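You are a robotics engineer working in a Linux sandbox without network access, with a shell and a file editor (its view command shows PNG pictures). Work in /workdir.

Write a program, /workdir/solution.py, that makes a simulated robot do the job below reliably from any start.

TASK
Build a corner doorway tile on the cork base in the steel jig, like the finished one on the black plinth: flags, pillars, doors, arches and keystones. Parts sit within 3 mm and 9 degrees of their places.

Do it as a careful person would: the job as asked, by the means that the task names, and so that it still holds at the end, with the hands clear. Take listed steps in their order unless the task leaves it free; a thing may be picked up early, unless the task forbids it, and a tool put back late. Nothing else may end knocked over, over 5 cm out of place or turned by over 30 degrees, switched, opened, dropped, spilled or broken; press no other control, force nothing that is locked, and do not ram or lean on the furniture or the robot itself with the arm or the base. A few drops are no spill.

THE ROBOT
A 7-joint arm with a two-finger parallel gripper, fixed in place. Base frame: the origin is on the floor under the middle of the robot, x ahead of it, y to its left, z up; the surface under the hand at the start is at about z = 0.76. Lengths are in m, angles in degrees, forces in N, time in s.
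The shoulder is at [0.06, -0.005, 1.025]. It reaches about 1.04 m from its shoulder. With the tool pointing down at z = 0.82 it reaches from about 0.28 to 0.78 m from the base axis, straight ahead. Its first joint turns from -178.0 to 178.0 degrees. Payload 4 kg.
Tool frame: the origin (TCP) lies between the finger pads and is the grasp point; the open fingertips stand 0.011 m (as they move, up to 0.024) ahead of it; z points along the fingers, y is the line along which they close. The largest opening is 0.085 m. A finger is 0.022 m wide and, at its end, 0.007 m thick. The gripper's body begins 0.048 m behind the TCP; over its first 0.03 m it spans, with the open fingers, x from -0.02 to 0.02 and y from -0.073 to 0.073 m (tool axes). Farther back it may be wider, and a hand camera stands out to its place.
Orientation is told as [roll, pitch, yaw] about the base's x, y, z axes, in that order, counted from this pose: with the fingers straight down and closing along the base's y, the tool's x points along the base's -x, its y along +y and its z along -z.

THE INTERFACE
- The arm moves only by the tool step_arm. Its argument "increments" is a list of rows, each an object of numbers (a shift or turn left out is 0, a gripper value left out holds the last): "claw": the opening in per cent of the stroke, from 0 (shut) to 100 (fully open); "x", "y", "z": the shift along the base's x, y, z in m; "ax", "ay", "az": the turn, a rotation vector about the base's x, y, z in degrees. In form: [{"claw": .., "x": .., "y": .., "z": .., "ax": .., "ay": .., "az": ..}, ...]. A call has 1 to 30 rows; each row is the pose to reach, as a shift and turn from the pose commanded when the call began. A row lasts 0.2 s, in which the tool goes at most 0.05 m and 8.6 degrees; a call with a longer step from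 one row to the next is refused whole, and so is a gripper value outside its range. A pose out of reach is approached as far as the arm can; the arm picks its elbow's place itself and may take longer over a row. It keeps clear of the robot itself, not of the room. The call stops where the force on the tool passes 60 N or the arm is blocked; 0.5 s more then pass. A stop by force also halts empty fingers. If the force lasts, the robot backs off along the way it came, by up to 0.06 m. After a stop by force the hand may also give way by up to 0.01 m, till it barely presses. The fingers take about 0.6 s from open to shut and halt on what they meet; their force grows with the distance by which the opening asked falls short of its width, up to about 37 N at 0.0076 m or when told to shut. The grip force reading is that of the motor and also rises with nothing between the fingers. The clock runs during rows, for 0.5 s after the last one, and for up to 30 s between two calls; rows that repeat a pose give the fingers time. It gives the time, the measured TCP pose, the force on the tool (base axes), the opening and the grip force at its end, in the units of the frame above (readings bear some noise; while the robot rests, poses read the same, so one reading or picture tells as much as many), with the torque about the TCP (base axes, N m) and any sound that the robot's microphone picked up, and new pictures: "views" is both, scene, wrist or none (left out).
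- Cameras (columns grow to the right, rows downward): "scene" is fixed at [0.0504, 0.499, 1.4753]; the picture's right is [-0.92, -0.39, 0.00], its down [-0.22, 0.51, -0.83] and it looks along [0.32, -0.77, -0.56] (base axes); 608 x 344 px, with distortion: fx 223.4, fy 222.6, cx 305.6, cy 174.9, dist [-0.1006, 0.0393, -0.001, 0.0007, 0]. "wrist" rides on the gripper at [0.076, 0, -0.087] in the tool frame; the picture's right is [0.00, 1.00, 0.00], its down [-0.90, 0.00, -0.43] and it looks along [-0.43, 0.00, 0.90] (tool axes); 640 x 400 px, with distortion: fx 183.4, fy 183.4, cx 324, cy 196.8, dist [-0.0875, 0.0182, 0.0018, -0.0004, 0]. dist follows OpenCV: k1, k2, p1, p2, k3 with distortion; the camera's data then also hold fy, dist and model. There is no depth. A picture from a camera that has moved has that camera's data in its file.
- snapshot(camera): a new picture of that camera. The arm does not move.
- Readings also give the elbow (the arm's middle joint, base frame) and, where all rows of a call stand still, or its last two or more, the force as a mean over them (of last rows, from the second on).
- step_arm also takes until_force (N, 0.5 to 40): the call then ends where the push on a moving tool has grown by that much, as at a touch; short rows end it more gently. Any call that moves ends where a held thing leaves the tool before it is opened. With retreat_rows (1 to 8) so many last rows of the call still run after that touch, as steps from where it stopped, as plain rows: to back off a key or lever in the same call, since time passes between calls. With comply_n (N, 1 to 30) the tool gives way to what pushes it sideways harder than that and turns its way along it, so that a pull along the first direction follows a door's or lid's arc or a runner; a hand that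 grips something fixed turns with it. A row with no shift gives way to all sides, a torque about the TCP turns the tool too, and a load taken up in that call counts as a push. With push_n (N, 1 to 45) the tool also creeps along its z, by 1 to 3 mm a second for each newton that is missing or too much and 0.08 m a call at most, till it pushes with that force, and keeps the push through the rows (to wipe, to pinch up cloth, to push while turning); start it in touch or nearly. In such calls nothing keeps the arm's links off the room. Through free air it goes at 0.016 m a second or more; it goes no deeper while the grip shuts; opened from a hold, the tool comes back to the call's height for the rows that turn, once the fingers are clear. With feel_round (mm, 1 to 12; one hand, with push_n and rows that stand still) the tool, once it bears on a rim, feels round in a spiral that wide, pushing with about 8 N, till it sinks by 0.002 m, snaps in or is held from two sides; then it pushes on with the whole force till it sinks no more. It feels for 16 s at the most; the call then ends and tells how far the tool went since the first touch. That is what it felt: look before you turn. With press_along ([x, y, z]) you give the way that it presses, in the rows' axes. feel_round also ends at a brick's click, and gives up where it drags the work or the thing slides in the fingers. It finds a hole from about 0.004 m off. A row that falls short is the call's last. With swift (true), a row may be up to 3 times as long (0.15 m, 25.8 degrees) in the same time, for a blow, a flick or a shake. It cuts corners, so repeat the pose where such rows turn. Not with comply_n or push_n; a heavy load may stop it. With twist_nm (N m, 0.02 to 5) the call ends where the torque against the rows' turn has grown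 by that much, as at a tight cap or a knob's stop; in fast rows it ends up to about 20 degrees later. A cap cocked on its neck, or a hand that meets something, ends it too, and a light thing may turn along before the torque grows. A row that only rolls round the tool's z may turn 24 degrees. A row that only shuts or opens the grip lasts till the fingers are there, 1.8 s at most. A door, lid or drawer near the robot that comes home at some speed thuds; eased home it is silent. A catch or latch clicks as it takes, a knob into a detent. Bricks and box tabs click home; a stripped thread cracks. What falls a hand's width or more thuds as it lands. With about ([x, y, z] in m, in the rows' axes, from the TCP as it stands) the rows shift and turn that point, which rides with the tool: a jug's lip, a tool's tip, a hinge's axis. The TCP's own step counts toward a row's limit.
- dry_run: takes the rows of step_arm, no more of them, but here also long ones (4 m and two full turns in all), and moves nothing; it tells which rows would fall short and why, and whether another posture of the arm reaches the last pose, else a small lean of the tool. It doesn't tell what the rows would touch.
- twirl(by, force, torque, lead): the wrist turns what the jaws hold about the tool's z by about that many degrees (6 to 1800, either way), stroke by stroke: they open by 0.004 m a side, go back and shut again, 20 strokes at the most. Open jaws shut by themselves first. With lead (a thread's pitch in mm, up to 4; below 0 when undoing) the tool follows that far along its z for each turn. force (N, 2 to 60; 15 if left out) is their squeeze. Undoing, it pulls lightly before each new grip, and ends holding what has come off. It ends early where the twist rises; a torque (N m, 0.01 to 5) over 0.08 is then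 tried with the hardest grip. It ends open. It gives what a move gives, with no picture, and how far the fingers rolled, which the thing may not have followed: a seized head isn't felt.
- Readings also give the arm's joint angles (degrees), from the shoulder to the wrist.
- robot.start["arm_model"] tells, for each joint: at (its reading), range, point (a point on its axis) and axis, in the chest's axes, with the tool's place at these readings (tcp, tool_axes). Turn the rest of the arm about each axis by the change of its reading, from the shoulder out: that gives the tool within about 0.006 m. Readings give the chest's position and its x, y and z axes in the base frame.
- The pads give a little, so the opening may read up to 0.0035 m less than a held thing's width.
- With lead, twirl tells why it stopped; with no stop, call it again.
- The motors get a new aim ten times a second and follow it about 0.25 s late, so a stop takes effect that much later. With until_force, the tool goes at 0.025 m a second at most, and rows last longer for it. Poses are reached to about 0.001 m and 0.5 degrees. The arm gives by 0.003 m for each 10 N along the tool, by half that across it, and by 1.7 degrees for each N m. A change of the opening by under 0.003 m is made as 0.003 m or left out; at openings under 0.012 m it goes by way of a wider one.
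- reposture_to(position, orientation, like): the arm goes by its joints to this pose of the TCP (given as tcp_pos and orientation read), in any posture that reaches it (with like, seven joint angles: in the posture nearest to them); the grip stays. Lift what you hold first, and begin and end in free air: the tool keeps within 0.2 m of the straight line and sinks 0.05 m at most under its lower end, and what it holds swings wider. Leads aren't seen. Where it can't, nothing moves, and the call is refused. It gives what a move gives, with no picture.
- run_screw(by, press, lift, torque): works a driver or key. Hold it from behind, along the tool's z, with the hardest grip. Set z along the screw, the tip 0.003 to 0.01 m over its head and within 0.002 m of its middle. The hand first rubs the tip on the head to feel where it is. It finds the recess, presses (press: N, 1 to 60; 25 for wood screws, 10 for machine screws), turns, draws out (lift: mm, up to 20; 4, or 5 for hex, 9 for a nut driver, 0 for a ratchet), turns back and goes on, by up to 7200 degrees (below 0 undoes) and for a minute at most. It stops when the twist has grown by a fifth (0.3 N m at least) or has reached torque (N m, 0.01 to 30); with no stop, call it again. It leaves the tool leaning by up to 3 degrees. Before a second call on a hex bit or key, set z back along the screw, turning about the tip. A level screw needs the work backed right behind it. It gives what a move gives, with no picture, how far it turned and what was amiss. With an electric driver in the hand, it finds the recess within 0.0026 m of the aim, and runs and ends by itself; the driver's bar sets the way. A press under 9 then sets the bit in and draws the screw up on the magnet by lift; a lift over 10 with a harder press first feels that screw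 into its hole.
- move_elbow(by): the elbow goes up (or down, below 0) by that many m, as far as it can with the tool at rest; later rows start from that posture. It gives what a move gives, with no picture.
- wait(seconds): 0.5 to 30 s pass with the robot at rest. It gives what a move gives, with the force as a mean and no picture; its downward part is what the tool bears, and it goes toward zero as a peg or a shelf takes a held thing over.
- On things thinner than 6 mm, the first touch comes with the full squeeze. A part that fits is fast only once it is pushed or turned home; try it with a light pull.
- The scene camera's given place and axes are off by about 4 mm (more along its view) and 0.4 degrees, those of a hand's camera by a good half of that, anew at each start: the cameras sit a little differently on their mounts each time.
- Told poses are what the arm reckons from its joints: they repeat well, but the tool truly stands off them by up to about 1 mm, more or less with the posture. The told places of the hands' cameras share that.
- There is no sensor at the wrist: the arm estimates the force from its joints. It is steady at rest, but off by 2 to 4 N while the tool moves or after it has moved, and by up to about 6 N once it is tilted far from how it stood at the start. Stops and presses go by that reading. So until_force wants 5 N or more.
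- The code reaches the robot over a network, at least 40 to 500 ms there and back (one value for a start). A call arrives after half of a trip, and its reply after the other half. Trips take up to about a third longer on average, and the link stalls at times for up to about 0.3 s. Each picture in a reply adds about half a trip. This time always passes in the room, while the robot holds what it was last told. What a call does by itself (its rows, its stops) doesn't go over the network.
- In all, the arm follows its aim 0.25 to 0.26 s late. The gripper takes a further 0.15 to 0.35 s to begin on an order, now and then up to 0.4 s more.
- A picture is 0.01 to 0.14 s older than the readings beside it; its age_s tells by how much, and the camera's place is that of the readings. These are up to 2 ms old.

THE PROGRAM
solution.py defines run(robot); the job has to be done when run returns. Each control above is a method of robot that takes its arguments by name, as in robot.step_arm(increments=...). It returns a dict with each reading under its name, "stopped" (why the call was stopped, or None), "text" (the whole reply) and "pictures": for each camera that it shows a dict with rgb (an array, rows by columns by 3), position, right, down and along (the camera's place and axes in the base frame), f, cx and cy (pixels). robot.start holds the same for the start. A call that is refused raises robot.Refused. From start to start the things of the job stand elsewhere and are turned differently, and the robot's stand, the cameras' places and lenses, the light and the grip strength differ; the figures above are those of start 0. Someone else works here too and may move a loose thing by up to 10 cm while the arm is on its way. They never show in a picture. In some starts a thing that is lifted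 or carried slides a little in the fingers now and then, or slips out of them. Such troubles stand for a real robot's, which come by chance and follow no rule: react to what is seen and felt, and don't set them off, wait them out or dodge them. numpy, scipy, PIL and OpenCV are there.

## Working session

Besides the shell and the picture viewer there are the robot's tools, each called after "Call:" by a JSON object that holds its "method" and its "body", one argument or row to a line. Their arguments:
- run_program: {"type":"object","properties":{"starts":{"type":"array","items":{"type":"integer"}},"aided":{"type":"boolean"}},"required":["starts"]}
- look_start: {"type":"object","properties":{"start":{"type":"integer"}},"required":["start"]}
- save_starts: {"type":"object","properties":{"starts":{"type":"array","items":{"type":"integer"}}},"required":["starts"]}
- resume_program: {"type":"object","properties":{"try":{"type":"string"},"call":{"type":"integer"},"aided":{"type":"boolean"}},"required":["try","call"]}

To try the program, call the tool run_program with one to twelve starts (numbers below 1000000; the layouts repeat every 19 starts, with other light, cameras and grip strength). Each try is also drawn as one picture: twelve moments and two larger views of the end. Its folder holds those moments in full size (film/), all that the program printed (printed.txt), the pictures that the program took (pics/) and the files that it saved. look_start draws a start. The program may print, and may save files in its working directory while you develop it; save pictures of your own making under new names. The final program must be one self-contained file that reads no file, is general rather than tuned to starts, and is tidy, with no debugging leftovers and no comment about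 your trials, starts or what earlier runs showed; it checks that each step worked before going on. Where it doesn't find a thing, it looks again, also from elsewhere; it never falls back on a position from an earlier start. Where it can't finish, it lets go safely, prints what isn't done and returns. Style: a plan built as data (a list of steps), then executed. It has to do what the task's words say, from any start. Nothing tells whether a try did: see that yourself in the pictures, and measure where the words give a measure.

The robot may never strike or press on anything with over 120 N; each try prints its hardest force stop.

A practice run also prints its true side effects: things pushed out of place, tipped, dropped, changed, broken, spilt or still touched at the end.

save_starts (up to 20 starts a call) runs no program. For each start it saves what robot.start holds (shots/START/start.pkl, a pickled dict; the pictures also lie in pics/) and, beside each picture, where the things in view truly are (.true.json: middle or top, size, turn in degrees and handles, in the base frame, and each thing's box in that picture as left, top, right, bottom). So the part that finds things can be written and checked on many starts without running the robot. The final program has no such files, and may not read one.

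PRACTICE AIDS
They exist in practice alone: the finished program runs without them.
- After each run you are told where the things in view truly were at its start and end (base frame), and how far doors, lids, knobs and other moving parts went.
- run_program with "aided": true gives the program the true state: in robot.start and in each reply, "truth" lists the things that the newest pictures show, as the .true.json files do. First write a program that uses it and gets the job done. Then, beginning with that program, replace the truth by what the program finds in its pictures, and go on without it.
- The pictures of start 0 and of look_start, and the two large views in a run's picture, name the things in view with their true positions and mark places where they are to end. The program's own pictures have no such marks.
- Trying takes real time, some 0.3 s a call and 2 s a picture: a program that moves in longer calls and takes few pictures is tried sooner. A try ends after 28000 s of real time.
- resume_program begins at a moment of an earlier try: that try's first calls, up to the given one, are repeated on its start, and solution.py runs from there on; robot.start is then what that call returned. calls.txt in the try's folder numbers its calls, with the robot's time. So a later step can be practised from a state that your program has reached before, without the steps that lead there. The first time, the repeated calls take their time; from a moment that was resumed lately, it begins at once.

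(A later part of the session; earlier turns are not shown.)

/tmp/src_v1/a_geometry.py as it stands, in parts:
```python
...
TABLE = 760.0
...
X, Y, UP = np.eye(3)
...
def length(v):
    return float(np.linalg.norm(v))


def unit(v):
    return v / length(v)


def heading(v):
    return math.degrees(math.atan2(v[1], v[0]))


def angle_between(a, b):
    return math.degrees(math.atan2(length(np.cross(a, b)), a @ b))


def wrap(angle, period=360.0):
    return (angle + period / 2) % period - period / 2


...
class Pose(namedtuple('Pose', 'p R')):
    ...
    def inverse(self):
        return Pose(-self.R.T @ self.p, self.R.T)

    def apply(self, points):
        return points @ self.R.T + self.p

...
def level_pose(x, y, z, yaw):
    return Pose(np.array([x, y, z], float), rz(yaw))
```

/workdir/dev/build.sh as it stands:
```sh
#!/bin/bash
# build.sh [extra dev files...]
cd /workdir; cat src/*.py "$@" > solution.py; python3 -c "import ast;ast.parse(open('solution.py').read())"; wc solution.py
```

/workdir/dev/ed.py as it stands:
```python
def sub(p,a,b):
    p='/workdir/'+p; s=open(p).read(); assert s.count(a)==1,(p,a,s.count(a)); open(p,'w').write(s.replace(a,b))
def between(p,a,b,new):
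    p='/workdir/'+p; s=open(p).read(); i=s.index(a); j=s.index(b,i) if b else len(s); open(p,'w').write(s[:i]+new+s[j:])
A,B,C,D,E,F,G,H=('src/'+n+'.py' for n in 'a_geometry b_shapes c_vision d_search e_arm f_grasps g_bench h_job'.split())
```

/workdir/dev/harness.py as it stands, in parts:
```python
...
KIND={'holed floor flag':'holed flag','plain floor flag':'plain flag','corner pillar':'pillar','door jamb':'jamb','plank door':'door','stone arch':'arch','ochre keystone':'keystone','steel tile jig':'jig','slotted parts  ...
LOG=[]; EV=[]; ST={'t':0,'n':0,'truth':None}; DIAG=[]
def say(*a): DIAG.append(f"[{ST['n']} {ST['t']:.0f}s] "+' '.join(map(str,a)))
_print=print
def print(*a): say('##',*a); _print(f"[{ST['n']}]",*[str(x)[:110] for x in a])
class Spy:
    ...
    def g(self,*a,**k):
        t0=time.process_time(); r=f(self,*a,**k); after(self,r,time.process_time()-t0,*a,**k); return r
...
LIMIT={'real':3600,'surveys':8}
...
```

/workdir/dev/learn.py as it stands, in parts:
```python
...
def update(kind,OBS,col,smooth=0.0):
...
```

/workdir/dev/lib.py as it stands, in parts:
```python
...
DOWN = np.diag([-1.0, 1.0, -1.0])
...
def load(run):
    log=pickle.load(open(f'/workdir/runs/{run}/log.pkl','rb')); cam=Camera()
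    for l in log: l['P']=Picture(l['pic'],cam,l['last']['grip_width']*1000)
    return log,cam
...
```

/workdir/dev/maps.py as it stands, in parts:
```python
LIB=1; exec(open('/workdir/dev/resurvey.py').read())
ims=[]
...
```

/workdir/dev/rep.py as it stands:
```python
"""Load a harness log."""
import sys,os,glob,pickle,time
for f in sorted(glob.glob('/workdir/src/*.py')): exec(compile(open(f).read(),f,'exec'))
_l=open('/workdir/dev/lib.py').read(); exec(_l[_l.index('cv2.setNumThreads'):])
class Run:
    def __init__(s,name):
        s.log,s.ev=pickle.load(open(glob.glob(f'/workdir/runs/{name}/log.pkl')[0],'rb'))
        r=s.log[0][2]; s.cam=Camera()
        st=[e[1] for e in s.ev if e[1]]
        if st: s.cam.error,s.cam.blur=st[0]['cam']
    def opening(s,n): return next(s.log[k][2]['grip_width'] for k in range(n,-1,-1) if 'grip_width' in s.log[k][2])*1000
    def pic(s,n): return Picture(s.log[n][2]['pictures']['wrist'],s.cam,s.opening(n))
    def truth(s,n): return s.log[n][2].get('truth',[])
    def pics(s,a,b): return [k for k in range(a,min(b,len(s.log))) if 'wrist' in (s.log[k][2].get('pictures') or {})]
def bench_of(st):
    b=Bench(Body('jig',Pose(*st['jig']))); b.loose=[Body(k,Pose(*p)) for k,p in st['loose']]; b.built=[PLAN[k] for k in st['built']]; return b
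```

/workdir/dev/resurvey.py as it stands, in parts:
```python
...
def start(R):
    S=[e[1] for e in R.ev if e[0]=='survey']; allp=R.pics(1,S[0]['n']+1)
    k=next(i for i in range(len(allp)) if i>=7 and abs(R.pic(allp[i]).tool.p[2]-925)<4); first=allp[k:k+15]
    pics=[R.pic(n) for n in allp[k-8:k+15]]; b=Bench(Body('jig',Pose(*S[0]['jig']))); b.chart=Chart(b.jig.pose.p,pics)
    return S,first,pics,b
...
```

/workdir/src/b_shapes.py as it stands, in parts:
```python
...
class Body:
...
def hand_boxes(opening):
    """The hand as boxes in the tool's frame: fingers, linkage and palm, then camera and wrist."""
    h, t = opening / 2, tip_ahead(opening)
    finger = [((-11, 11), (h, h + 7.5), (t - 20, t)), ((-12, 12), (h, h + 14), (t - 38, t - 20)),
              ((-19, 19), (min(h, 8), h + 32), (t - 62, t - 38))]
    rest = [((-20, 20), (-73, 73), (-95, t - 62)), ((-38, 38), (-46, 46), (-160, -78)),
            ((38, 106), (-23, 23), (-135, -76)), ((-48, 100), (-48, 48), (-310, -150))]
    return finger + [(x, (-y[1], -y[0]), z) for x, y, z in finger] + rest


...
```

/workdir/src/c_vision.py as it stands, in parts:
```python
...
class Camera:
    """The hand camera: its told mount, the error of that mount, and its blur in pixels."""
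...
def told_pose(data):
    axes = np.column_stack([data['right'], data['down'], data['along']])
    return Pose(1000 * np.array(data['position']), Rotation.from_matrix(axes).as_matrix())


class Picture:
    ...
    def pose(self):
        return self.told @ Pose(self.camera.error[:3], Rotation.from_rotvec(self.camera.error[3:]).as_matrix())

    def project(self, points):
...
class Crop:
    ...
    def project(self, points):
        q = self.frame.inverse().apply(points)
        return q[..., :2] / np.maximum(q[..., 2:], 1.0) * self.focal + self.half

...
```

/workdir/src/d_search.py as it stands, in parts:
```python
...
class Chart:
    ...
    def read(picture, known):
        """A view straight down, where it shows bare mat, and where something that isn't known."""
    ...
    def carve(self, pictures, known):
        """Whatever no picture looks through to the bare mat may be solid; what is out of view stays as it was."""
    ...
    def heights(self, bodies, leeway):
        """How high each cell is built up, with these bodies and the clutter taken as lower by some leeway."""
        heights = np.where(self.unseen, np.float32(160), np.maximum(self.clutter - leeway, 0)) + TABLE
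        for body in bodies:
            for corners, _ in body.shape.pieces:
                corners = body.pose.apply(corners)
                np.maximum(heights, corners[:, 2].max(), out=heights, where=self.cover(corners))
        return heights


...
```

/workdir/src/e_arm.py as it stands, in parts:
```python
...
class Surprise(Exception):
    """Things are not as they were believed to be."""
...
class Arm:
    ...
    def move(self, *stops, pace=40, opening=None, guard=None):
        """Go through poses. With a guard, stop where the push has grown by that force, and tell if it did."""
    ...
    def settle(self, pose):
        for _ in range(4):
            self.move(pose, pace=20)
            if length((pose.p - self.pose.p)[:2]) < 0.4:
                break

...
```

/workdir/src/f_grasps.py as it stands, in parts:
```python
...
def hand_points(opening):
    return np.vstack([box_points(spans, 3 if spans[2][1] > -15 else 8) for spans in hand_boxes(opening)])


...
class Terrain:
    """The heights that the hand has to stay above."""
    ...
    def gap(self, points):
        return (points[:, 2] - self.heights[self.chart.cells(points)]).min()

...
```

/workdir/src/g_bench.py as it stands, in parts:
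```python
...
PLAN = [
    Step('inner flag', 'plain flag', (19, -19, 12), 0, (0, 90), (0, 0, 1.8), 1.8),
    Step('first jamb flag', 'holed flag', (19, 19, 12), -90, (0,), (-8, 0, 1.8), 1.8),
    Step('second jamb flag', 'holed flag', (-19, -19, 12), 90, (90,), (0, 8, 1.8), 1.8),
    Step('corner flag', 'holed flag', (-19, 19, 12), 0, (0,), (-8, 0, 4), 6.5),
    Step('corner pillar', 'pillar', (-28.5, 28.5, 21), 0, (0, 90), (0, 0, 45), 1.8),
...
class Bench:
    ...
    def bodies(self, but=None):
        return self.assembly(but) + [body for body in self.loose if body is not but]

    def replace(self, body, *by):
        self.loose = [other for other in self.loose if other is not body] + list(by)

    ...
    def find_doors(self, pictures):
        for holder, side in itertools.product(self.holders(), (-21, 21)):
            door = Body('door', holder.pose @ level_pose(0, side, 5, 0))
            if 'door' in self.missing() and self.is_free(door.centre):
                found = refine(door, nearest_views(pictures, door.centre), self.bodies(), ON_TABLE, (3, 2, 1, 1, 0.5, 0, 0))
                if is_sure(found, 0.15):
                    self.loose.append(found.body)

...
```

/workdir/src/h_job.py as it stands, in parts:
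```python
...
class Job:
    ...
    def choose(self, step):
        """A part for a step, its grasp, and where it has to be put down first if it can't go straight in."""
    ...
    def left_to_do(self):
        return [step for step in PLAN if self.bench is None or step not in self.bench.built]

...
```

```bash
cd /workdir; ls -la runs/017_start309/film | head -20; ls shots | head -30; cat > /tmp/t4.py <<'E'
exec(open('/workdir/dev/rep.py').read())
ims=[]
for k in range(19):
    st=pickle.load(open(f'/workdir/shots/{k}/start.pkl','rb')); d=st['pictures']['scene']
    p=Picture.__new__(Picture); p.data=d; p.camera=Camera(); p.told=told_pose(d)
    tool=Pose(np.array(st['tcp_pos'])*1000,Rotation.from_euler('xyz',st['orientation'],degrees=True).as_matrix()@DOWN)
    c=tool.apply(-90*UP); v=unit(c-p.told.p); print(k,round(length(c-p.told.p)),(tool.R.T@v).round(2))
E
python3 /tmp/t4.py
```

```text
total 3320
drwxr-xr-x 2 agent agent   4096 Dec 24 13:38 .
drwxr-xr-x 4 agent agent   4096 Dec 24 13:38 ..
-rw-r--r-- 1 agent agent 318214 Jan  1  1970 00_0s.png
-rw-r--r-- 1 agent agent 277086 Jan  1  1970 01_25s.png
-rw-r--r-- 1 agent agent 278528 Jan  1  1970 02_62s.png
-rw-r--r-- 1 agent agent 270455 Jan  1  1970 03_125s.png
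-rw-r--r-- 1 agent agent 268814 Jan  1  1970 04_182s.png
-rw-r--r-- 1 agent agent 275141 Jan  1  1970 05_228s.png
-rw-r--r-- 1 agent agent 272523 Jan  1  1970 06_324s.png
-rw-r--r-- 1 agent agent 267700 Jan  1  1970 07_412s.png
-rw-r--r-- 1 agent agent 278336 Jan  1  1970 08_577s.png
-rw-r--r-- 1 agent agent 275800 Jan  1  1970 09_711s.png
-rw-r--r-- 1 agent agent 278149 Jan  1  1970 10_926s.png
-rw-r--r-- 1 agent agent 308411 Jan  1  1970 11_996s.png
0
1
10
11
12
13
14
15
16
17
18
2
3
4
5
6
7
8
9
0 820 [-0.52 -0.77  0.37]
1 691 [-0.57 -0.77  0.27]
2 386 [-0.13  0.81  0.58]
3 871 [-0.29  0.93  0.2 ]
4 356 [0.44 0.27 0.86]
5 513 [0.62 0.39 0.68]
6 407 [-0.04  0.69  0.73]
7 395 [0.35 0.54 0.76]
8 1059 [ 0.27 -0.89  0.36]
9 653 [-0.64  0.58  0.5 ]
10 304 [-0.4   0.73  0.55]
11 481 [-0.28  0.76  0.59]
12 686 [-0.44  0.74  0.51]
13 406 [0.58 0.4  0.71]
14 562 [0.68 0.49 0.54]
15 625 [-0.63 -0.63  0.45]
16 540 [-0.49  0.55  0.68]
17 1168 [ 0.21 -0.94  0.29]
18 922 [-0.23 -0.95  0.21]
```

```bash
cd /workdir; cat > /tmp/t4.py <<'E'
exec(open('/workdir/dev/rep.py').read())
ims=[]
for k in (2,10,11,6,3,1):
    st=pickle.load(open(f'/workdir/shots/{k}/start.pkl','rb')); d=st['pictures']['scene']
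    p=Picture.__new__(Picture); p.data=d; p.camera=Camera(); p.told=told_pose(d)
    tool=Pose(np.array(st['tcp_pos'])*1000,Rotation.from_euler('xyz',st['orientation'],degrees=True).as_matrix()@DOWN)
    c=tool.apply(-90*UP); u=p.project(c[None])[0]; h=int(223*150/length(c-p.told.p)); s=420/(2*h)
    M=np.array([[s,0,210-s*u[0]],[0,s,210-s*u[1]]]); im=cv2.warpAffine(d['rgb'][...,::-1].copy(),M,(420,420),flags=cv2.INTER_CUBIC); im=np.uint8(255*(im/255)**.6)
    for sp in hand_boxes(85)[6:]:
        q=p.project(tool.apply(np.array(list(itertools.product(*sp)),float)))@M[:,:2].T+M[:,2]; cv2.polylines(im,[cv2.convexHull(np.int32(q))],True,(0,0,255),1)
    ims.append(im)
cv2.imwrite('/tmp/a.png',np.vstack([np.hstack(ims[:3]),np.hstack(ims[3:])]))
E
python3 /tmp/t4.py
```

```text
(no output)
```

View /tmp/a.png

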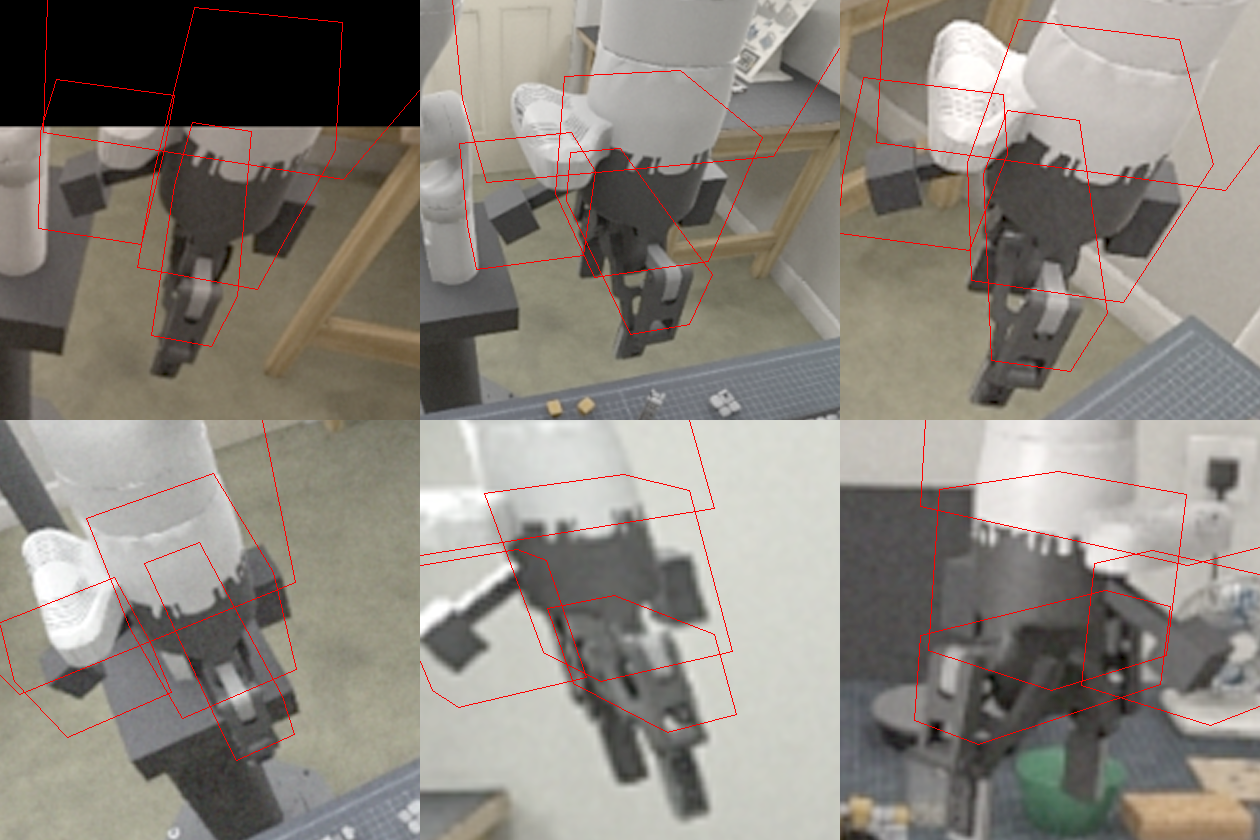

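```bash
cd /workdir; cat > /tmp/t4.py <<'E'
exec(open('/workdir/dev/rep.py').read())
ims=[]
BX=eval(sys.argv[1])
for k in (2,10,11,6,3,4):
    st=pickle.load(open(f'/workdir/shots/{k}/start.pkl','rb')); d=st['pictures']['scene']
    p=Picture.__new__(Picture); p.data=d; p.camera=Camera(); p.told=told_pose(d)
    tool=Pose(np.array(st['tcp_pos'])*1000,Rotation.from_euler('xyz',st['orientation'],degrees=True).as_matrix()@DOWN)
    c=tool.apply(np.array([15,0,-90])); u=p.project(c[None])[0]; h=int(223*115/length(c-p.told.p)); s=460/(2*h)
    M=np.array([[s,0,230-s*u[0]],[0,s,230-s*u[1]]]); im=cv2.warpAffine(d['rgb'][...,::-1].copy(),M,(460,460),flags=cv2.INTER_CUBIC); im=np.uint8(255*(im/255)**.6)
    for sp in BX+[hand_boxes(85)[0],hand_boxes(85)[3]]:
        q=p.project(tool.apply(np.array(list(itertools.product(*sp)),float)))@M[:,:2].T+M[:,2]; cv2.polylines(im,[cv2.convexHull(np.int32(q))],True,(0,0,255),1)
    ims.append(im)
cv2.imwrite('/tmp/a.png',np.vstack([np.hstack(ims[:3]),np.hstack(ims[3:])]))
E
python3 /tmp/t4.py "[((-60,-38),(-15,15),(-120,-80)),((38,106),(-23,23),(-135,-76)),((42,80),(-48,48),(-175,-138))]"
```

```text
(no output)
```

View /tmp/a.png

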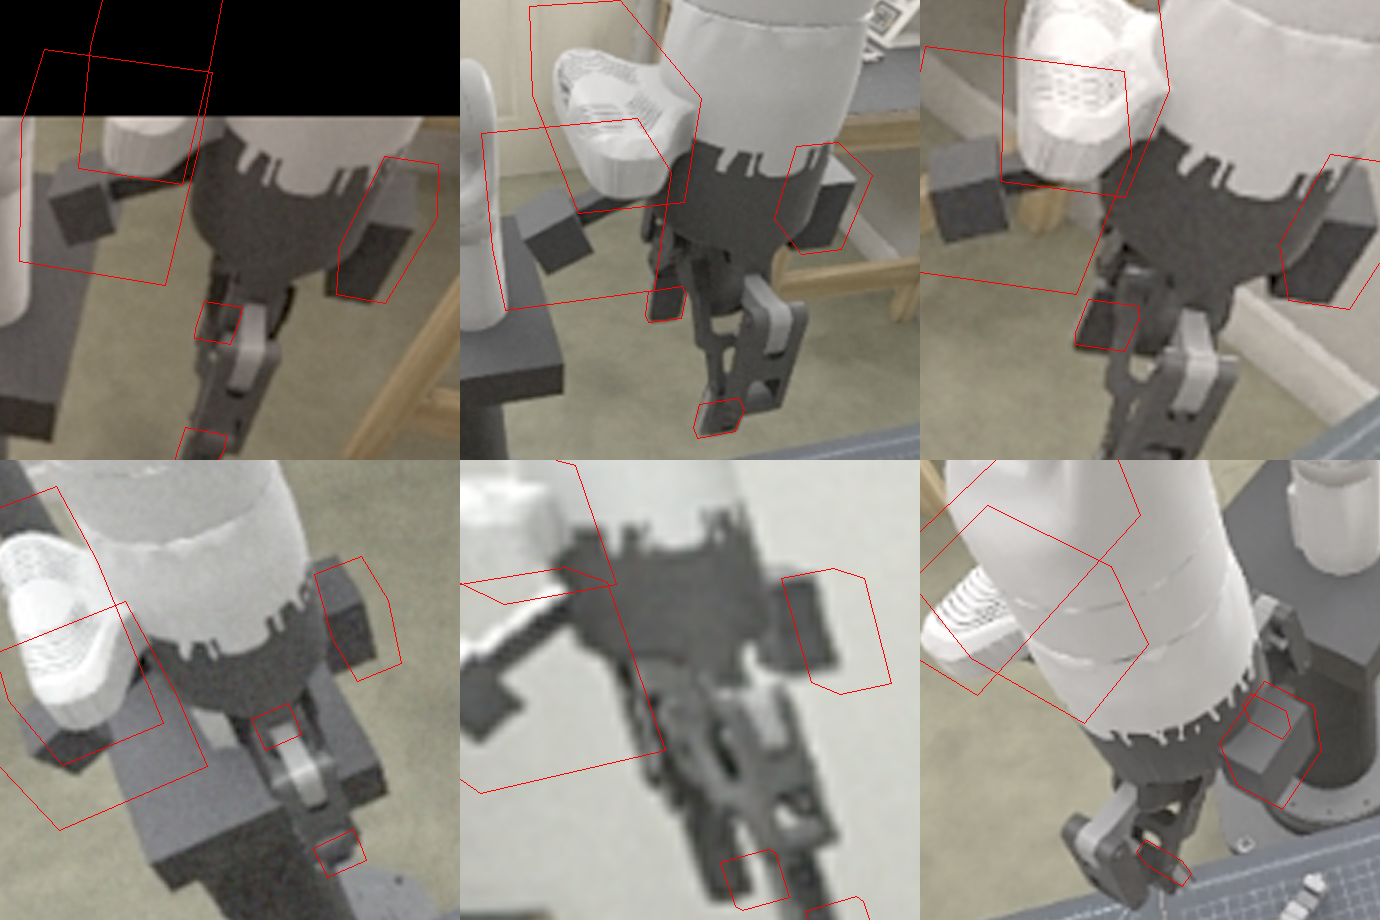

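```bash
cd /workdir; export OMP_NUM_THREADS=1 OPENBLAS_NUM_THREADS=1; python3 - <<'E'
exec(open('dev/ed.py').read())
sub(B,"fingers, linkage and palm, then camera and wrist.","fingers, linkage and palm, then body, socket, camera and wrist.")
sub(B,"""((-38, 38), (-46, 46), (-160, -78)),
""","""((-38, 38), (-46, 46), (-160, -78)), ((-60, -38), (-16, 16), (-120, -78)),
""")
sub(E,"""        for _ in range(4):
            self.move(pose, pace=20)
""","""        \"\"\"Go gently to a pose, and correct what the arm falls short by.\"\"\"
        for _ in range(4):
            if self.move(pose, pace=5, guard=9):
                raise Surprise('the hand met something')
""")
sub(D,"""        \"\"\"How high each cell is built up, with these bodies and the clutter taken as lower by some leeway.\"\"\"
        heights = np.where(self.unseen, np.float32(160), np.maximum(self.clutter - leeway, 0)) + TABLE
""","""        \"\"\"How high each cell is built up with these bodies; carving overrates the clutter, low things most, so it gets some leeway.\"\"\"
        clutter = self.clutter - np.float32(np.where(self.clutter < 60, leeway, min(leeway, 10)))
        heights = np.where(self.unseen, np.float32(160), np.maximum(clutter, 0)) + TABLE
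""")
E
cat > dev/chooses.py <<'E'
"""chooses.py RUNS: plan every step on the first survey's findings"""
LIB=1; exec(open('/workdir/dev/resurvey.py').read())
for name in sys.argv[1:]:
    R=Run(name); S,first,pics,b=start(R); b0=bench_of(S[0]); b0.chart=b.chart; b0.find_doors(pics); b0.chart.carve(pics,b0.bodies())
    job=Job.__new__(Job); job.bench=b0; job.failed=[]; job.frame=b0.jig.pose; out=[]
    for k,step in enumerate(PLAN):
        for n in range(4):
            try: known,p,g,target=job.choose(step)
            except (Stuck,Surprise) as e: out.append(f'{k}:STUCK {e}'); break
            tool=p.pose@g.tool; gap=Terrain(b0.chart,b0.bodies(but=known),0).gap(tool.apply(hand_points(round(g.opening))))
            if target is not None or g.slack<7 or gap<0: out.append(f"{k}:{'direct' if target is None else 'turn%d'%angle_between(tool.R[:,2],-UP)} s{g.slack} gap {gap:.0f} at {b0.jig.pose.inverse().apply(p.centre).round()[:2]}")
            b0.replace(known,*([target] if target else []))
            if target is None: break
        b0.built.append(step)
    print(name,int(name[-3:])%19,*out,sep=' | ',flush=True)
E
(python3 dev/chooses.py $(cd runs; ls -d 017*) > /tmp/o1 2>&1 & python3 dev/chooses.py $(cd runs; ls -d 016* 015_start20[02] 015_start213) > /tmp/o2 2>&1; wait); cat /tmp/o1 /tmp/o2
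```

```text
017_start306 | 2 | 3:direct s4 gap 5 at [-236.   87.]
017_start307 | 3 | 6:turn0 s7 gap 9 at [ 257. -131.] | 12:turn10 s7 gap -6 at [-241.   81.]
017_start309 | 5 | 2:turn0 s7 gap 3 at [-91. 117.] | 3:turn20 s7 gap 3 at [-187.  125.] | 12:turn20 s2.5 gap 6 at [-209.   66.]
017_start310 | 6 | 6:turn0 s7 gap 9 at [-88. -27.] | 12:turn9 s7 gap -9 at [-221.  -21.]
017_start311 | 7 | 12:turn10 s7 gap 9 at [-226.  130.]
017_start312 | 8
017_start313 | 9 | 0:turn20 s7 gap -4 at [-213.  124.] | 12:turn19 s7 gap 3 at [-97.  37.]
017_start315 | 11 | 0:turn10 s2.5 gap -13 at [-238.   84.] | 4:turn10 s7 gap 27 at [-173.   99.]
015_start200 | 10
015_start202 | 12 | 1:turn10 s7 gap 3 at [  37. -125.] | 3:turn10 s7 gap 3 at [ 160. -131.] | 11:direct s4 gap -23 at [-205.   91.] | 12:turn9 s7 gap 7 at [-182.   -3.]
015_start213 | 4 | 0:direct s7 gap -3 at [-230. -110.] | 1:direct s7 gap -5 at [-209.  119.] | 6:turn0 s7 gap 9 at [291.  -1.]
016_start300 | 15 | 3:turn9 s7 gap 3 at [-205.   62.] | 12:turn0 s7 gap 5 at [104.  14.]
016_start301 | 16 | 2:turn10 s7 gap 3 at [-157.   86.] | 3:turn50 s7 gap -6 at [-250.   81.] | 12:turn10 s7 gap 9 at [-200.   29.]
016_start302 | 17
016_start303 | 18 | 0:turn10 s7 gap 3 at [-243.  122.] | 6:turn0 s7 gap 12 at [-60. 109.]
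016_start304 | 0 | 3:turn0 s7 gap 3 at [-197.  100.] | 10:direct s4 gap 1 at [-208.  -70.]
016_start305 | 1
```

```bash
cd /workdir; cat > dev/drops.py <<'E'

# ======== dev: let parts fall on purpose
LIMIT.update(surveys=14,real=5000)
_carry=Job.carry
def carry(job,goal,margin=12):
    if 'rng' not in ST:
        ST['rng']=np.random.default_rng(int(abs(LOG[0][2]['tcp_pos'][0]*1e4)+abs(LOG[0][2]['pictures']['wrist']['f']*100)))
        g=ST['rng']; ST['drops']={int(g.choice(c)) for c in ([0,0,1,2,3],[4,4,5,6],[7,8],[9,10],[11,12])}; say('drops',ST['drops'])
    k=PLAN.index(job.left_to_do()[0])
    if k not in ST['drops'] or length((goal.p-job.arm.pose.p)[:2])<40: return _carry(job,goal,margin)
    ST['drops'].remove(k); robot=job.arm.robot; real=robot.step_arm
    def step_arm(increments):
        del robot.step_arm
        i=int(ST['rng'].integers(1,max(2,len(increments)-2))); rows=[dict(r) for r in increments[:i+3]]; rows[min(i,len(rows)-1)]['claw']=(job.arm.opening+7)/.85
        r=real(increments=rows); say('DROP',job.held.kind,'row',i,'of',len(increments),'at',job.bench.jig.pose.inverse().apply(np.array(r['tcp_pos'])*1000).round())
        return dict(real(increments=[{'claw':0}]),stopped='DROP TEST')
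    robot.step_arm=step_arm
    _carry(job,goal,margin)
Job.carry=carry
E
cat >> dev/harness.py <<'E'
def verdict():
    T=[t for l in LOG[-14:] for t in l[2].get('truth') or []]; J=[t for t in T if t['name']=='steel tile jig']
    if not J: return 'no truth'
    jig=level_pose(J[-1]['centre'][0]*1000,J[-1]['centre'][1]*1000,TABLE,J[-1]['yaw']); out=[]
    for step in PLAN:
        seat=Body(step.kind,jig@level_pose(*step.place,step.yaw)); c=[t for t in T if KIND.get(t['name'])==step.kind]
        if not c: out.append(step.name+' unseen'); continue
        t=min(c,key=lambda t:length(np.array(t['centre'])*1000-seat.centre)); d=length(np.array(t['centre'])*1000-seat.centre)
        a=abs(wrap(t['yaw']-heading(seat.pose.R[:,0]),{'door':180,'keystone':180,'plain flag':90}.get(step.kind,360)))
        if d>2.5 or a>5 or t['tilt']>5: out.append(f"{step.name} {d:.1f}mm {a:.0f} tilt {t['tilt']}")
    return 'TRUTH '+('; '.join(out)[:300] or 'all seated')+f" | peak force {max(length(l[2].get('ft_force',[0])) for l in LOG):.0f}"
_run2=run
def run(robot):
    _run2(robot); _print(verdict())
E
dev/build.sh dev/harness.py dev/drops.py
```

```text
  1853  10166 101266 solution.py
```

Call:
{"method": "run_program", "body": {
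  "starts": [308,314,316,317,318,328,329,320],
  "aided": true
}}

```text
start 308: the program ran to its end; ended at 1333 s after 773 calls; force stops 0; side effects: ct jig was pushed out of place; picture: runs/018_start308/film.png
truly, at the start (base frame, m): holed floor flag middle [0.724, -0.259, 0.764], turned 5.0 degrees; holed floor flag middle [0.644, -0.203, 0.764], turned 178.0 degrees; holed floor flag middle [0.572, -0.166, 0.764], turned -5.0 degrees; plain floor flag middle [0.577, -0.081, 0.764], turned -119.0 degrees; corner pillar middle [0.499, -0.15, 0.798], turned 147.0 degrees; door jamb middle [0.315, -0.291, 0.788], turned 86.0 degrees; door jamb middle [0.284, -0.527, 0.788], turned -62.0 degrees; plank door middle [0.348, -0.452, 0.795], turned -110.0 degrees; plank door middle [0.309, -0.437, 0.795], turned -110.0 degrees; stone arch middle [0.215, -0.499, 0.774], turned 147.0 degrees; stone arch middle [0.245, -0.381, 0.774], turned -91.0 degrees; ochre keystone middle [0.386, -0.204, 0.768], turned -109.0 degrees; ochre keystone middle [0.642, -0.359, 0.768], turned 33.0 degrees; steel tile jig middle [0.492, -0.322, 0.777], turned -135.0 degrees; finished sample tile middle [0.693, -0.092, 0.818], turned -135.0 degrees; rough plaster cast middle [0.573, -0.431, 0.766], turned -135.0 degrees
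truly, at the end (base frame, m): holed floor flag middle [0.559, -0.294, 0.776], turned 156.0 degrees; holed floor flag middle [0.541, -0.243, 0.776], turned -24.0 degrees; holed floor flag middle [0.575, -0.26, 0.776], turned -115.0 degrees; plain floor flag middle [0.524, -0.278, 0.776], turned -114.0 degrees; corner pillar middle [0.588, -0.255, 0.819], turned -116.0 degrees; door jamb middle [0.563, -0.306, 0.809], turned -115.0 degrees; door jamb middle [0.536, -0.23, 0.809], turned 154.0 degrees; plank door middle [0.575, -0.281, 0.811], turned -116.0 degrees; plank door middle [0.562, -0.243, 0.811], turned -26.0 degrees; stone arch middle [0.555, -0.239, 0.843], turned 155.0 degrees; stone arch middle [0.572, -0.288, 0.843], turned -116.0 degrees; ochre keystone middle [0.524, -0.249, 0.789], turned -47.0 degrees; ochre keystone middle [0.576, -0.28, 0.853], turned 64.0 degrees; steel tile jig middle [0.55, -0.268, 0.777], turned -115.0 degrees; slotted parts holder middle [0.328, -0.445, 0.769], turned -110.0 degrees; rough plaster cast middle [0.573, -0.431, 0.766], turned -135.0 degrees
[144] corner flag: DROP TEST
[205] corner flag: the jig is not where it was
[262] regrasp corner flag
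[352] second jamb: DROP TEST
[479] second door: DROP TEST
[578] first arch: DROP TEST
[579] first arch: stopped in row 3: the held thing left the tool; the commanded pose is now the measured one
[705] second keystone: DROP TEST
[772] Stopped: the keystone lies where the fingers cannot take it.
[773] Not done: second keystone
calls 773 sim 1332s real 1953s cpu 236s feels 4
TRUTH second keystone 40.3mm 89 tilt 0 | peak force 9

start 314: the program ran to its end; ended at 1589 s after 783 calls; force stops 0; side effects: none; picture: runs/018_start314/film.png
truly, at the start (base frame, m): holed floor flag middle [0.097, -0.504, 0.764], turned -135.0 degrees; holed floor flag middle [0.414, -0.404, 0.764], turned -76.0 degrees; holed floor flag middle [0.33, -0.64, 0.764], turned -153.0 degrees; plain floor flag middle [0.155, -0.41, 0.764], turned 174.0 degrees; corner pillar middle [0.285, -0.405, 0.798], turned 137.0 degrees; door jamb middle [-0.043, -0.476, 0.788], turned 66.0 degrees; door jamb middle [0.34, -0.465, 0.788], turned -38.0 degrees; plank door middle [0.012, -0.57, 0.795], turned -179.0 degrees; plank door middle [0.011, -0.528, 0.795], turned -179.0 degrees; stone arch middle [0.395, -0.477, 0.774], turned 75.0 degrees; stone arch middle [-0.153, -0.431, 0.774], turned 91.0 degrees; ochre keystone middle [0.164, -0.36, 0.768], turned -176.0 degrees; ochre keystone middle [0.209, -0.367, 0.768], turned -59.0 degrees
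truly, at the end (base frame, m): holed floor flag middle [0.201, -0.544, 0.776], turned 90.0 degrees; holed floor flag middle [0.239, -0.544, 0.776], turned 179.0 degrees; holed floor flag middle [0.239, -0.506, 0.776], turned -90.0 degrees; plain floor flag middle [0.201, -0.506, 0.776], turned -180.0 degrees; corner pillar middle [0.249, -0.553, 0.819], turned 180.0 degrees; door jamb middle [0.249, -0.496, 0.809], turned 90.0 degrees; door jamb middle [0.192, -0.554, 0.809], turned -180.0 degrees; plank door middle [0.22, -0.554, 0.811], turned -180.0 degrees; stone arch middle [0.249, -0.517, 0.843], turned 90.0 degrees; stone arch middle [0.212, -0.553, 0.843], turned -180.0 degrees; ochre keystone middle [0.25, -0.525, 0.853], turned 89.0 degrees; ochre keystone middle [0.221, -0.553, 0.853], turned 1.0 degrees; steel tile jig middle [0.22, -0.525, 0.777], turned 180.0 degrees; slotted parts holder middle [0.012, -0.548, 0.769], turned -179.0 degrees; rough plaster cast middle [0.207, -0.668, 0.766], turned -179.0 degrees; stirring rod middle [0.125, -0.715, 0.763], turned -90.0 degrees
[61] inner flag: DROP TEST
[241] corner pillar: DROP TEST
[387] first door: DROP TEST
[536] first arch: DROP TEST
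[701] second keystone: DROP TEST
[783] The tile is built.
calls 783 sim 1588s real 2004s cpu 221s feels 1
TRUTH all seated | peak force 12

start 316: the program ran to its end; ended at 1525 s after 785 calls; force stops 0; side effects: none; picture: runs/018_start316/film.png
truly, at the start (base frame, m): holed floor flag middle [0.215, -0.272, 0.764], turned 155.0 degrees; holed floor flag middle [0.306, -0.189, 0.764], turned -94.0 degrees; holed floor flag middle [0.428, -0.081, 0.764], turned -9.0 degrees; plain floor flag middle [0.546, -0.229, 0.764], turned -3.0 degrees; corner pillar middle [0.271, -0.252, 0.798], turned 149.0 degrees; door jamb middle [0.199, -0.463, 0.788], turned -70.0 degrees; door jamb middle [0.397, -0.143, 0.788], turned 75.0 degrees; plank door middle [0.262, -0.411, 0.795], turned -147.0 degrees; plank door middle [0.239, -0.376, 0.795], turned -147.0 degrees; stone arch middle [0.321, -0.345, 0.774], turned 170.0 degrees; stone arch middle [0.474, -0.029, 0.774], turned 137.0 degrees; ochre keystone middle [0.548, -0.121, 0.768], turned -64.0 degrees; ochre keystone middle [0.63, -0.17, 0.768], turned -41.0 degrees; slotted parts holder middle [0.251, -0.393, 0.769], turned -147.0 degrees; single doorway tile middle [0.251, -0.569, 0.789], turned -135.0 degrees; grey floor tile middle [0.191, -0.629, 0.764], turned -130.0 degrees
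truly, at the end (base frame, m): holed floor flag middle [0.447, -0.251, 0.776], turned -134.0 degrees; holed floor flag middle [0.42, -0.277, 0.776], turned 136.0 degrees; holed floor flag middle [0.42, -0.224, 0.776], turned -43.0 degrees; plain floor flag middle [0.393, -0.251, 0.776], turned -134.0 degrees; corner pillar middle [0.461, -0.25, 0.819], turned -135.0 degrees; door jamb middle [0.419, -0.211, 0.809], turned 136.0 degrees; door jamb middle [0.42, -0.291, 0.809], turned -135.0 degrees; plank door middle [0.44, -0.271, 0.811], turned -135.0 degrees; plank door middle [0.44, -0.23, 0.811], turned 136.0 degrees; stone arch middle [0.434, -0.277, 0.843], turned -135.0 degrees; stone arch middle [0.434, -0.225, 0.843], turned 136.0 degrees; ochre keystone middle [0.44, -0.271, 0.853], turned -135.0 degrees; ochre keystone middle [0.441, -0.23, 0.853], turned -44.0 degrees; steel tile jig middle [0.42, -0.251, 0.777], turned -134.0 degrees; slotted parts holder middle [0.25, -0.393, 0.769], turned -148.0 degrees; rough plaster cast middle [0.502, -0.361, 0.766], turned -135.0 degrees
[132] second jamb flag: DROP TEST
[281] first jamb: DROP TEST
[391] first door: DROP TEST
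[530] first arch: DROP TEST
[676] second keystone: DROP TEST
[785] The tile is built.
calls 785 sim 1525s real 2062s cpu 282s feels 2
TRUTH all seated | peak force 8

start 317: the program ran to its end; ended at 988 s after 347 calls; force stops 0; side effects: none; picture: runs/018_start317/film.png
truly, at the start (base frame, m): holed floor flag middle [0.355, -0.527, 0.764], turned 88.0 degrees; holed floor flag middle [0.338, -0.788, 0.764], turned 71.0 degrees; holed floor flag middle [0.224, -0.547, 0.764], turned -56.0 degrees; plain floor flag middle [0.377, -0.616, 0.764], turned -58.0 degrees; corner pillar middle [0.138, -0.578, 0.798], turned -58.0 degrees; door jamb middle [0.363, -0.703, 0.788], turned 145.0 degrees; door jamb middle [0.086, -0.521, 0.788], turned -101.0 degrees; plank door middle [0.073, -0.632, 0.795], turned -169.0 degrees; plank door middle [0.065, -0.59, 0.795], turned -169.0 degrees; stone arch middle [0.286, -0.542, 0.774], turned -87.0 degrees; stone arch middle [-0.011, -0.535, 0.774], turned -99.0 degrees; ochre keystone middle [0.066, -0.707, 0.768], turned 126.0 degrees; ochre keystone middle [0.432, -0.539, 0.768], turned 167.0 degrees; slotted parts holder middle [0.069, -0.611, 0.769], turned -169.0 degrees; steel tile jig middle [0.22, -0.675, 0.777], turned -180.0 degrees
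truly, at the end (base frame, m): holed floor flag middle [0.355, -0.527, 0.764], turned 88.0 degrees; holed floor flag middle [0.22, -0.557, 0.778], turned 100.0 degrees; holed floor flag middle [-0.11, -0.585, 0.778], turned 100.0 degrees; plain floor flag middle [0.201, -0.656, 0.776], turned -180.0 degrees; corner pillar middle [0.138, -0.578, 0.798], turned -58.0 degrees; door jamb middle [0.363, -0.703, 0.788], turned 145.0 degrees; door jamb middle [0.086, -0.521, 0.788], turned -101.0 degrees; plank door middle [0.073, -0.632, 0.795], turned -169.0 degrees; plank door middle [0.065, -0.59, 0.795], turned -169.0 degrees; stone arch middle [0.286, -0.542, 0.774], turned -87.0 degrees; stone arch middle [-0.011, -0.535, 0.774], turned -99.0 degrees; ochre keystone middle [0.066, -0.707, 0.768], turned 126.0 degrees; ochre keystone middle [0.432, -0.539, 0.768], turned 167.0 degrees; steel tile jig middle [0.22, -0.675, 0.777], turned 180.0 degrees; slotted parts holder middle [0.069, -0.611, 0.769], turned -169.0 degrees; rough plaster cast middle [0.2, -0.81, 0.766], turned -180.0 degrees
[346] Stopped: the first jamb flag failed again and again.
[347] Not done: first jamb flag, second jamb flag, corner flag, corner pillar, first jamb, second jamb, first door, 
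calls 347 sim 988s real 4302s cpu 3090s feels 0
TRUTH first jamb flag 138.2mm 11 tilt 90; second jamb flag 100.8mm 170 tilt 90; corner flag 138.3mm 80 tilt 90; corner pillar 168.5mm 122 tilt 0; first jamb 172.8mm 35 tilt 0; second jamb 129.4mm 55 tilt 0; first door 164.2mm 11 tilt 0; second door 181.4mm 79 tilt 0; first arch 190.3mm 93 tilt 0; second a | peak force 5

start 318: the program ran to its end; ended at 1861 s after 1012 calls; force stops 0; side effects: none; picture: runs/018_start318/film.png
truly, at the start (base frame, m): holed floor flag middle [0.44, -0.659, 0.764], turned 74.0 degrees; holed floor flag middle [0.427, -0.448, 0.764], turned 171.0 degrees; holed floor flag middle [0.349, -0.413, 0.764], turned 56.0 degrees; plain floor flag middle [0.346, -0.511, 0.764], turned -7.0 degrees; corner pillar middle [0.321, -0.594, 0.798], turned -81.0 degrees; door jamb middle [0.201, -0.361, 0.788], turned -36.0 degrees; door jamb middle [0.178, -0.411, 0.788], turned -3.0 degrees; plank door middle [-0.044, -0.543, 0.795], turned -159.0 degrees; plank door middle [-0.058, -0.504, 0.795], turned -159.0 degrees; stone arch middle [0.053, -0.469, 0.774], turned -1.0 degrees; stone arch middle [-0.047, -0.388, 0.774], turned 14.0 degrees; ochre keystone middle [0.231, -0.42, 0.768], turned 24.0 degrees; ochre keystone middle [0.504, -0.404, 0.768], turned 86.0 degrees; steel tile jig middle [0.22, -0.525, 0.777], turned 180.0 degrees; finished sample tile middle [0.525, -0.505, 0.818], turned 180.0 degrees
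truly, at the end (base frame, m): holed floor flag middle [0.239, -0.544, 0.776], turned 180.0 degrees; holed floor flag middle [0.239, -0.506, 0.776], turned -90.0 degrees; holed floor flag middle [0.201, -0.544, 0.776], turned 90.0 degrees; plain floor flag middle [0.201, -0.506, 0.776], turned -180.0 degrees; corner pillar middle [0.249, -0.554, 0.819], turned 179.0 degrees; door jamb middle [0.249, -0.496, 0.809], turned 90.0 degrees; door jamb middle [0.192, -0.553, 0.809], turned 180.0 degrees; plank door middle [0.221, -0.553, 0.811], turned 180.0 degrees; plank door middle [0.249, -0.525, 0.811], turned 90.0 degrees; stone arch middle [0.249, -0.517, 0.843], turned 90.0 degrees; stone arch middle [0.213, -0.553, 0.843], turned 180.0 degrees; ochre keystone middle [0.249, -0.525, 0.853], turned 90.0 degrees; ochre keystone middle [0.221, -0.554, 0.853], turned -179.0 degrees; steel tile jig middle [0.22, -0.525, 0.777], turned -180.0 degrees; rough plaster cast middle [0.2, -0.66, 0.766], turned 180.0 degrees; slotted parts holder middle [-0.051, -0.523, 0.769], turned -159.0 degrees
[90] first jamb flag: DROP TEST
[333] second jamb: DROP TEST
[470] second door: DROP TEST
[552] second door: the door is not where it was
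[629] first arch: DROP TEST
[744] second arch: stopped in row 9: the held thing left the tool; the commanded pose is now the measured one
[819] second arch: stopped in row 11: the held thing left the tool; the commanded pose is now the measured one
[937] second keystone: DROP TEST
[1012] The tile is built.
calls 1012 sim 1861s real 2413s cpu 310s feels 3
TRUTH all seated | peak force 12

start 328: the program ran to its end; ended at 1404 s after 802 calls; force stops 0; side effects: none; picture: runs/018_start328/film.png
truly, at the start (base frame, m): holed floor flag middle [0.457, -0.651, 0.764], turned -7.0 degrees; holed floor flag middle [0.361, -0.643, 0.764], turned -161.0 degrees; holed floor flag middle [0.382, -0.435, 0.764], turned -99.0 degrees; plain floor flag middle [0.424, -0.56, 0.764], turned -107.0 degrees; corner pillar middle [0.01, -0.405, 0.798], turned -155.0 degrees; door jamb middle [-0.101, -0.361, 0.788], turned -178.0 degrees; door jamb middle [0.122, -0.375, 0.788], turned -70.0 degrees; plank door middle [0.046, -0.51, 0.795], turned 144.0 degrees; plank door middle [0.071, -0.477, 0.795], turned 144.0 degrees; stone arch middle [0.231, -0.401, 0.774], turned 163.0 degrees; stone arch middle [0.07, -0.378, 0.774], turned -102.0 degrees; ochre keystone middle [0.16, -0.414, 0.768], turned 76.0 degrees; ochre keystone middle [0.478, -0.592, 0.768], turned -136.0 degrees; steel tile jig middle [0.27, -0.525, 0.777], turned 180.0 degrees; slotted parts holder middle [0.058, -0.494, 0.769], turned 144.0 degrees; finished sample tile middle [0.575, -0.505, 0.818], turned 180.0 degrees
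truly, at the end (base frame, m): holed floor flag middle [0.289, -0.544, 0.776], turned 179.0 degrees; holed floor flag middle [0.289, -0.506, 0.776], turned -90.0 degrees; holed floor flag middle [0.251, -0.545, 0.776], turned 90.0 degrees; plain floor flag middle [0.251, -0.506, 0.776], turned 179.0 degrees; corner pillar middle [0.298, -0.553, 0.819], turned 180.0 degrees; door jamb middle [0.298, -0.497, 0.809], turned 90.0 degrees; door jamb middle [0.241, -0.554, 0.809], turned -180.0 degrees; plank door middle [0.269, -0.553, 0.811], turned -180.0 degrees; plank door middle [0.298, -0.525, 0.811], turned -90.0 degrees; stone arch middle [0.262, -0.554, 0.843], turned 180.0 degrees; stone arch middle [0.298, -0.517, 0.843], turned 90.0 degrees; ochre keystone middle [0.27, -0.554, 0.853], turned -180.0 degrees; ochre keystone middle [0.299, -0.525, 0.853], turned 89.0 degrees; steel tile jig middle [0.27, -0.525, 0.777], turned 180.0 degrees; slotted parts holder middle [0.057, -0.494, 0.769], turned 143.0 degrees; rough plaster cast middle [0.25, -0.66, 0.766], turned 180.0 degrees
[64] inner flag: DROP TEST
[282] corner pillar: DROP TEST
[438] first door: DROP TEST
[598] second arch: DROP TEST
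[696] second keystone: DROP TEST
[802] The tile is built.
calls 802 sim 1404s real 1894s cpu 205s feels 1
TRUTH all seated | peak force 8

start 329: the program ran to its end; ended at 1565 s after 852 calls; force stops 0; side effects: none; picture: runs/018_start329/film.png
truly, at the start (base frame, m): holed floor flag middle [0.428, -0.386, 0.764], turned -133.0 degrees; holed floor flag middle [0.215, -0.401, 0.764], turned -167.0 degrees; holed floor flag middle [0.28, -0.391, 0.764], turned -123.0 degrees; plain floor flag middle [0.36, -0.408, 0.764], turned -6.0 degrees; corner pillar middle [0.429, -0.562, 0.798], turned 61.0 degrees; door jamb middle [-0.088, -0.406, 0.788], turned 163.0 degrees; door jamb middle [0.358, -0.499, 0.788], turned 129.0 degrees; plank door middle [0.043, -0.55, 0.795], turned 170.0 degrees; plank door middle [0.05, -0.509, 0.795], turned 170.0 degrees; stone arch middle [0.089, -0.437, 0.774], turned -20.0 degrees; stone arch middle [0.105, -0.389, 0.774], turned -177.0 degrees; ochre keystone middle [0.49, -0.505, 0.768], turned 172.0 degrees; ochre keystone middle [0.366, -0.351, 0.768], turned 57.0 degrees; steel tile jig middle [0.27, -0.525, 0.777], turned 180.0 degrees; slotted parts holder middle [0.046, -0.529, 0.769], turned 170.0 degrees
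truly, at the end (base frame, m): holed floor flag middle [0.289, -0.506, 0.776], turned -90.0 degrees; holed floor flag middle [0.289, -0.544, 0.776], turned -179.0 degrees; holed floor flag middle [0.251, -0.544, 0.776], turned 90.0 degrees; plain floor flag middle [0.251, -0.506, 0.776], turned -178.0 degrees; corner pillar middle [0.299, -0.554, 0.819], turned 180.0 degrees; door jamb middle [0.241, -0.553, 0.809], turned -180.0 degrees; door jamb middle [0.298, -0.497, 0.809], turned 90.0 degrees; plank door middle [0.298, -0.525, 0.811], turned 90.0 degrees; plank door middle [0.27, -0.553, 0.811], turned 180.0 degrees; stone arch middle [0.262, -0.554, 0.843], turned 179.0 degrees; stone arch middle [0.298, -0.517, 0.843], turned 90.0 degrees; ochre keystone middle [0.298, -0.525, 0.853], turned 90.0 degrees; ochre keystone middle [0.27, -0.554, 0.853], turned -1.0 degrees; steel tile jig middle [0.27, -0.525, 0.777], turned 180.0 degrees; slotted parts holder middle [0.046, -0.529, 0.769], turned 170.0 degrees; rough plaster cast middle [0.25, -0.66, 0.766], turned 180.0 degrees
[64] inner flag: DROP TEST
[153] inner flag: stopped in row 9: the held thing left the tool; the commanded pose is now the measured one
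[154] inner flag: the plain flag is not in the fingers as it should be
[234] second jamb flag: stopped in row 11: the held thing left the tool; the commanded pose is now the measured one
[385] second jamb: DROP TEST
[490] second door: DROP TEST
[611] second arch: DROP TEST
[724] second keystone: the keystone is not in the fingers as it should be
[779] second keystone: DROP TEST
[852] The tile is built.
calls 852 sim 1565s real 2062s cpu 261s feels 1
TRUTH all seated | peak force 7

start 320: the program ran to its end; ended at 1857 s after 983 calls; force stops 0; side effects: none; picture: runs/018_start320/film.png
truly, at the start (base frame, m): holed floor flag middle [0.236, -0.418, 0.764], turned -4.0 degrees; holed floor flag middle [0.377, -0.661, 0.764], turned -118.0 degrees; holed floor flag middle [0.471, -0.657, 0.764], turned 69.0 degrees; plain floor flag middle [0.394, -0.417, 0.764], turned -26.0 degrees; corner pillar middle [0.126, -0.469, 0.798], turned -109.0 degrees; door jamb middle [-0.115, -0.44, 0.788], turned 53.0 degrees; door jamb middle [0.076, -0.649, 0.788], turned -40.0 degrees; plank door middle [-0.058, -0.581, 0.795], turned -170.0 degrees; plank door middle [-0.065, -0.54, 0.795], turned -170.0 degrees; stone arch middle [0.341, -0.483, 0.774], turned -148.0 degrees; stone arch middle [0.056, -0.466, 0.774], turned -144.0 degrees; ochre keystone middle [0.42, -0.604, 0.768], turned 122.0 degrees; ochre keystone middle [0.467, -0.41, 0.768], turned 8.0 degrees; finished sample tile middle [0.525, -0.555, 0.818], turned 180.0 degrees; steel tile jig middle [0.22, -0.575, 0.777], turned 180.0 degrees
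truly, at the end (base frame, m): holed floor flag middle [0.2, -0.594, 0.776], turned 90.0 degrees; holed floor flag middle [0.239, -0.556, 0.776], turned -91.0 degrees; holed floor flag middle [0.239, -0.594, 0.776], turned 179.0 degrees; plain floor flag middle [0.201, -0.556, 0.776], turned -179.0 degrees; corner pillar middle [0.249, -0.604, 0.819], turned -180.0 degrees; door jamb middle [0.249, -0.547, 0.809], turned 91.0 degrees; door jamb middle [0.191, -0.604, 0.809], turned 180.0 degrees; plank door middle [0.22, -0.604, 0.811], turned 180.0 degrees; plank door middle [0.249, -0.575, 0.811], turned -90.0 degrees; stone arch middle [0.212, -0.603, 0.843], turned 180.0 degrees; stone arch middle [0.248, -0.567, 0.843], turned 90.0 degrees; ochre keystone middle [0.249, -0.575, 0.853], turned 90.0 degrees; ochre keystone middle [0.22, -0.604, 0.853], turned 0.0 degrees; steel tile jig middle [0.22, -0.575, 0.777], turned 180.0 degrees; rough plaster cast middle [0.2, -0.71, 0.766], turned 180.0 degrees; slotted parts holder middle [-0.061, -0.56, 0.769], turned -170.0 degrees
[89] first jamb flag: DROP TEST
[240] corner flag: stopped in row 5: the held thing left the tool; the commanded pose is now the measured one
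[312] corner flag: stopped in row 10: the held thing left the tool; the commanded pose is now the measured one
[434] first jamb: DROP TEST
[567] second door: DROP TEST
[704] second arch: DROP TEST
[781] first keystone: DROP TEST
[869] second door: no door is in sight
[983] The tile is built.
calls 983 sim 1857s real 2607s cpu 535s feels 2
TRUTH all seated | peak force 8
```

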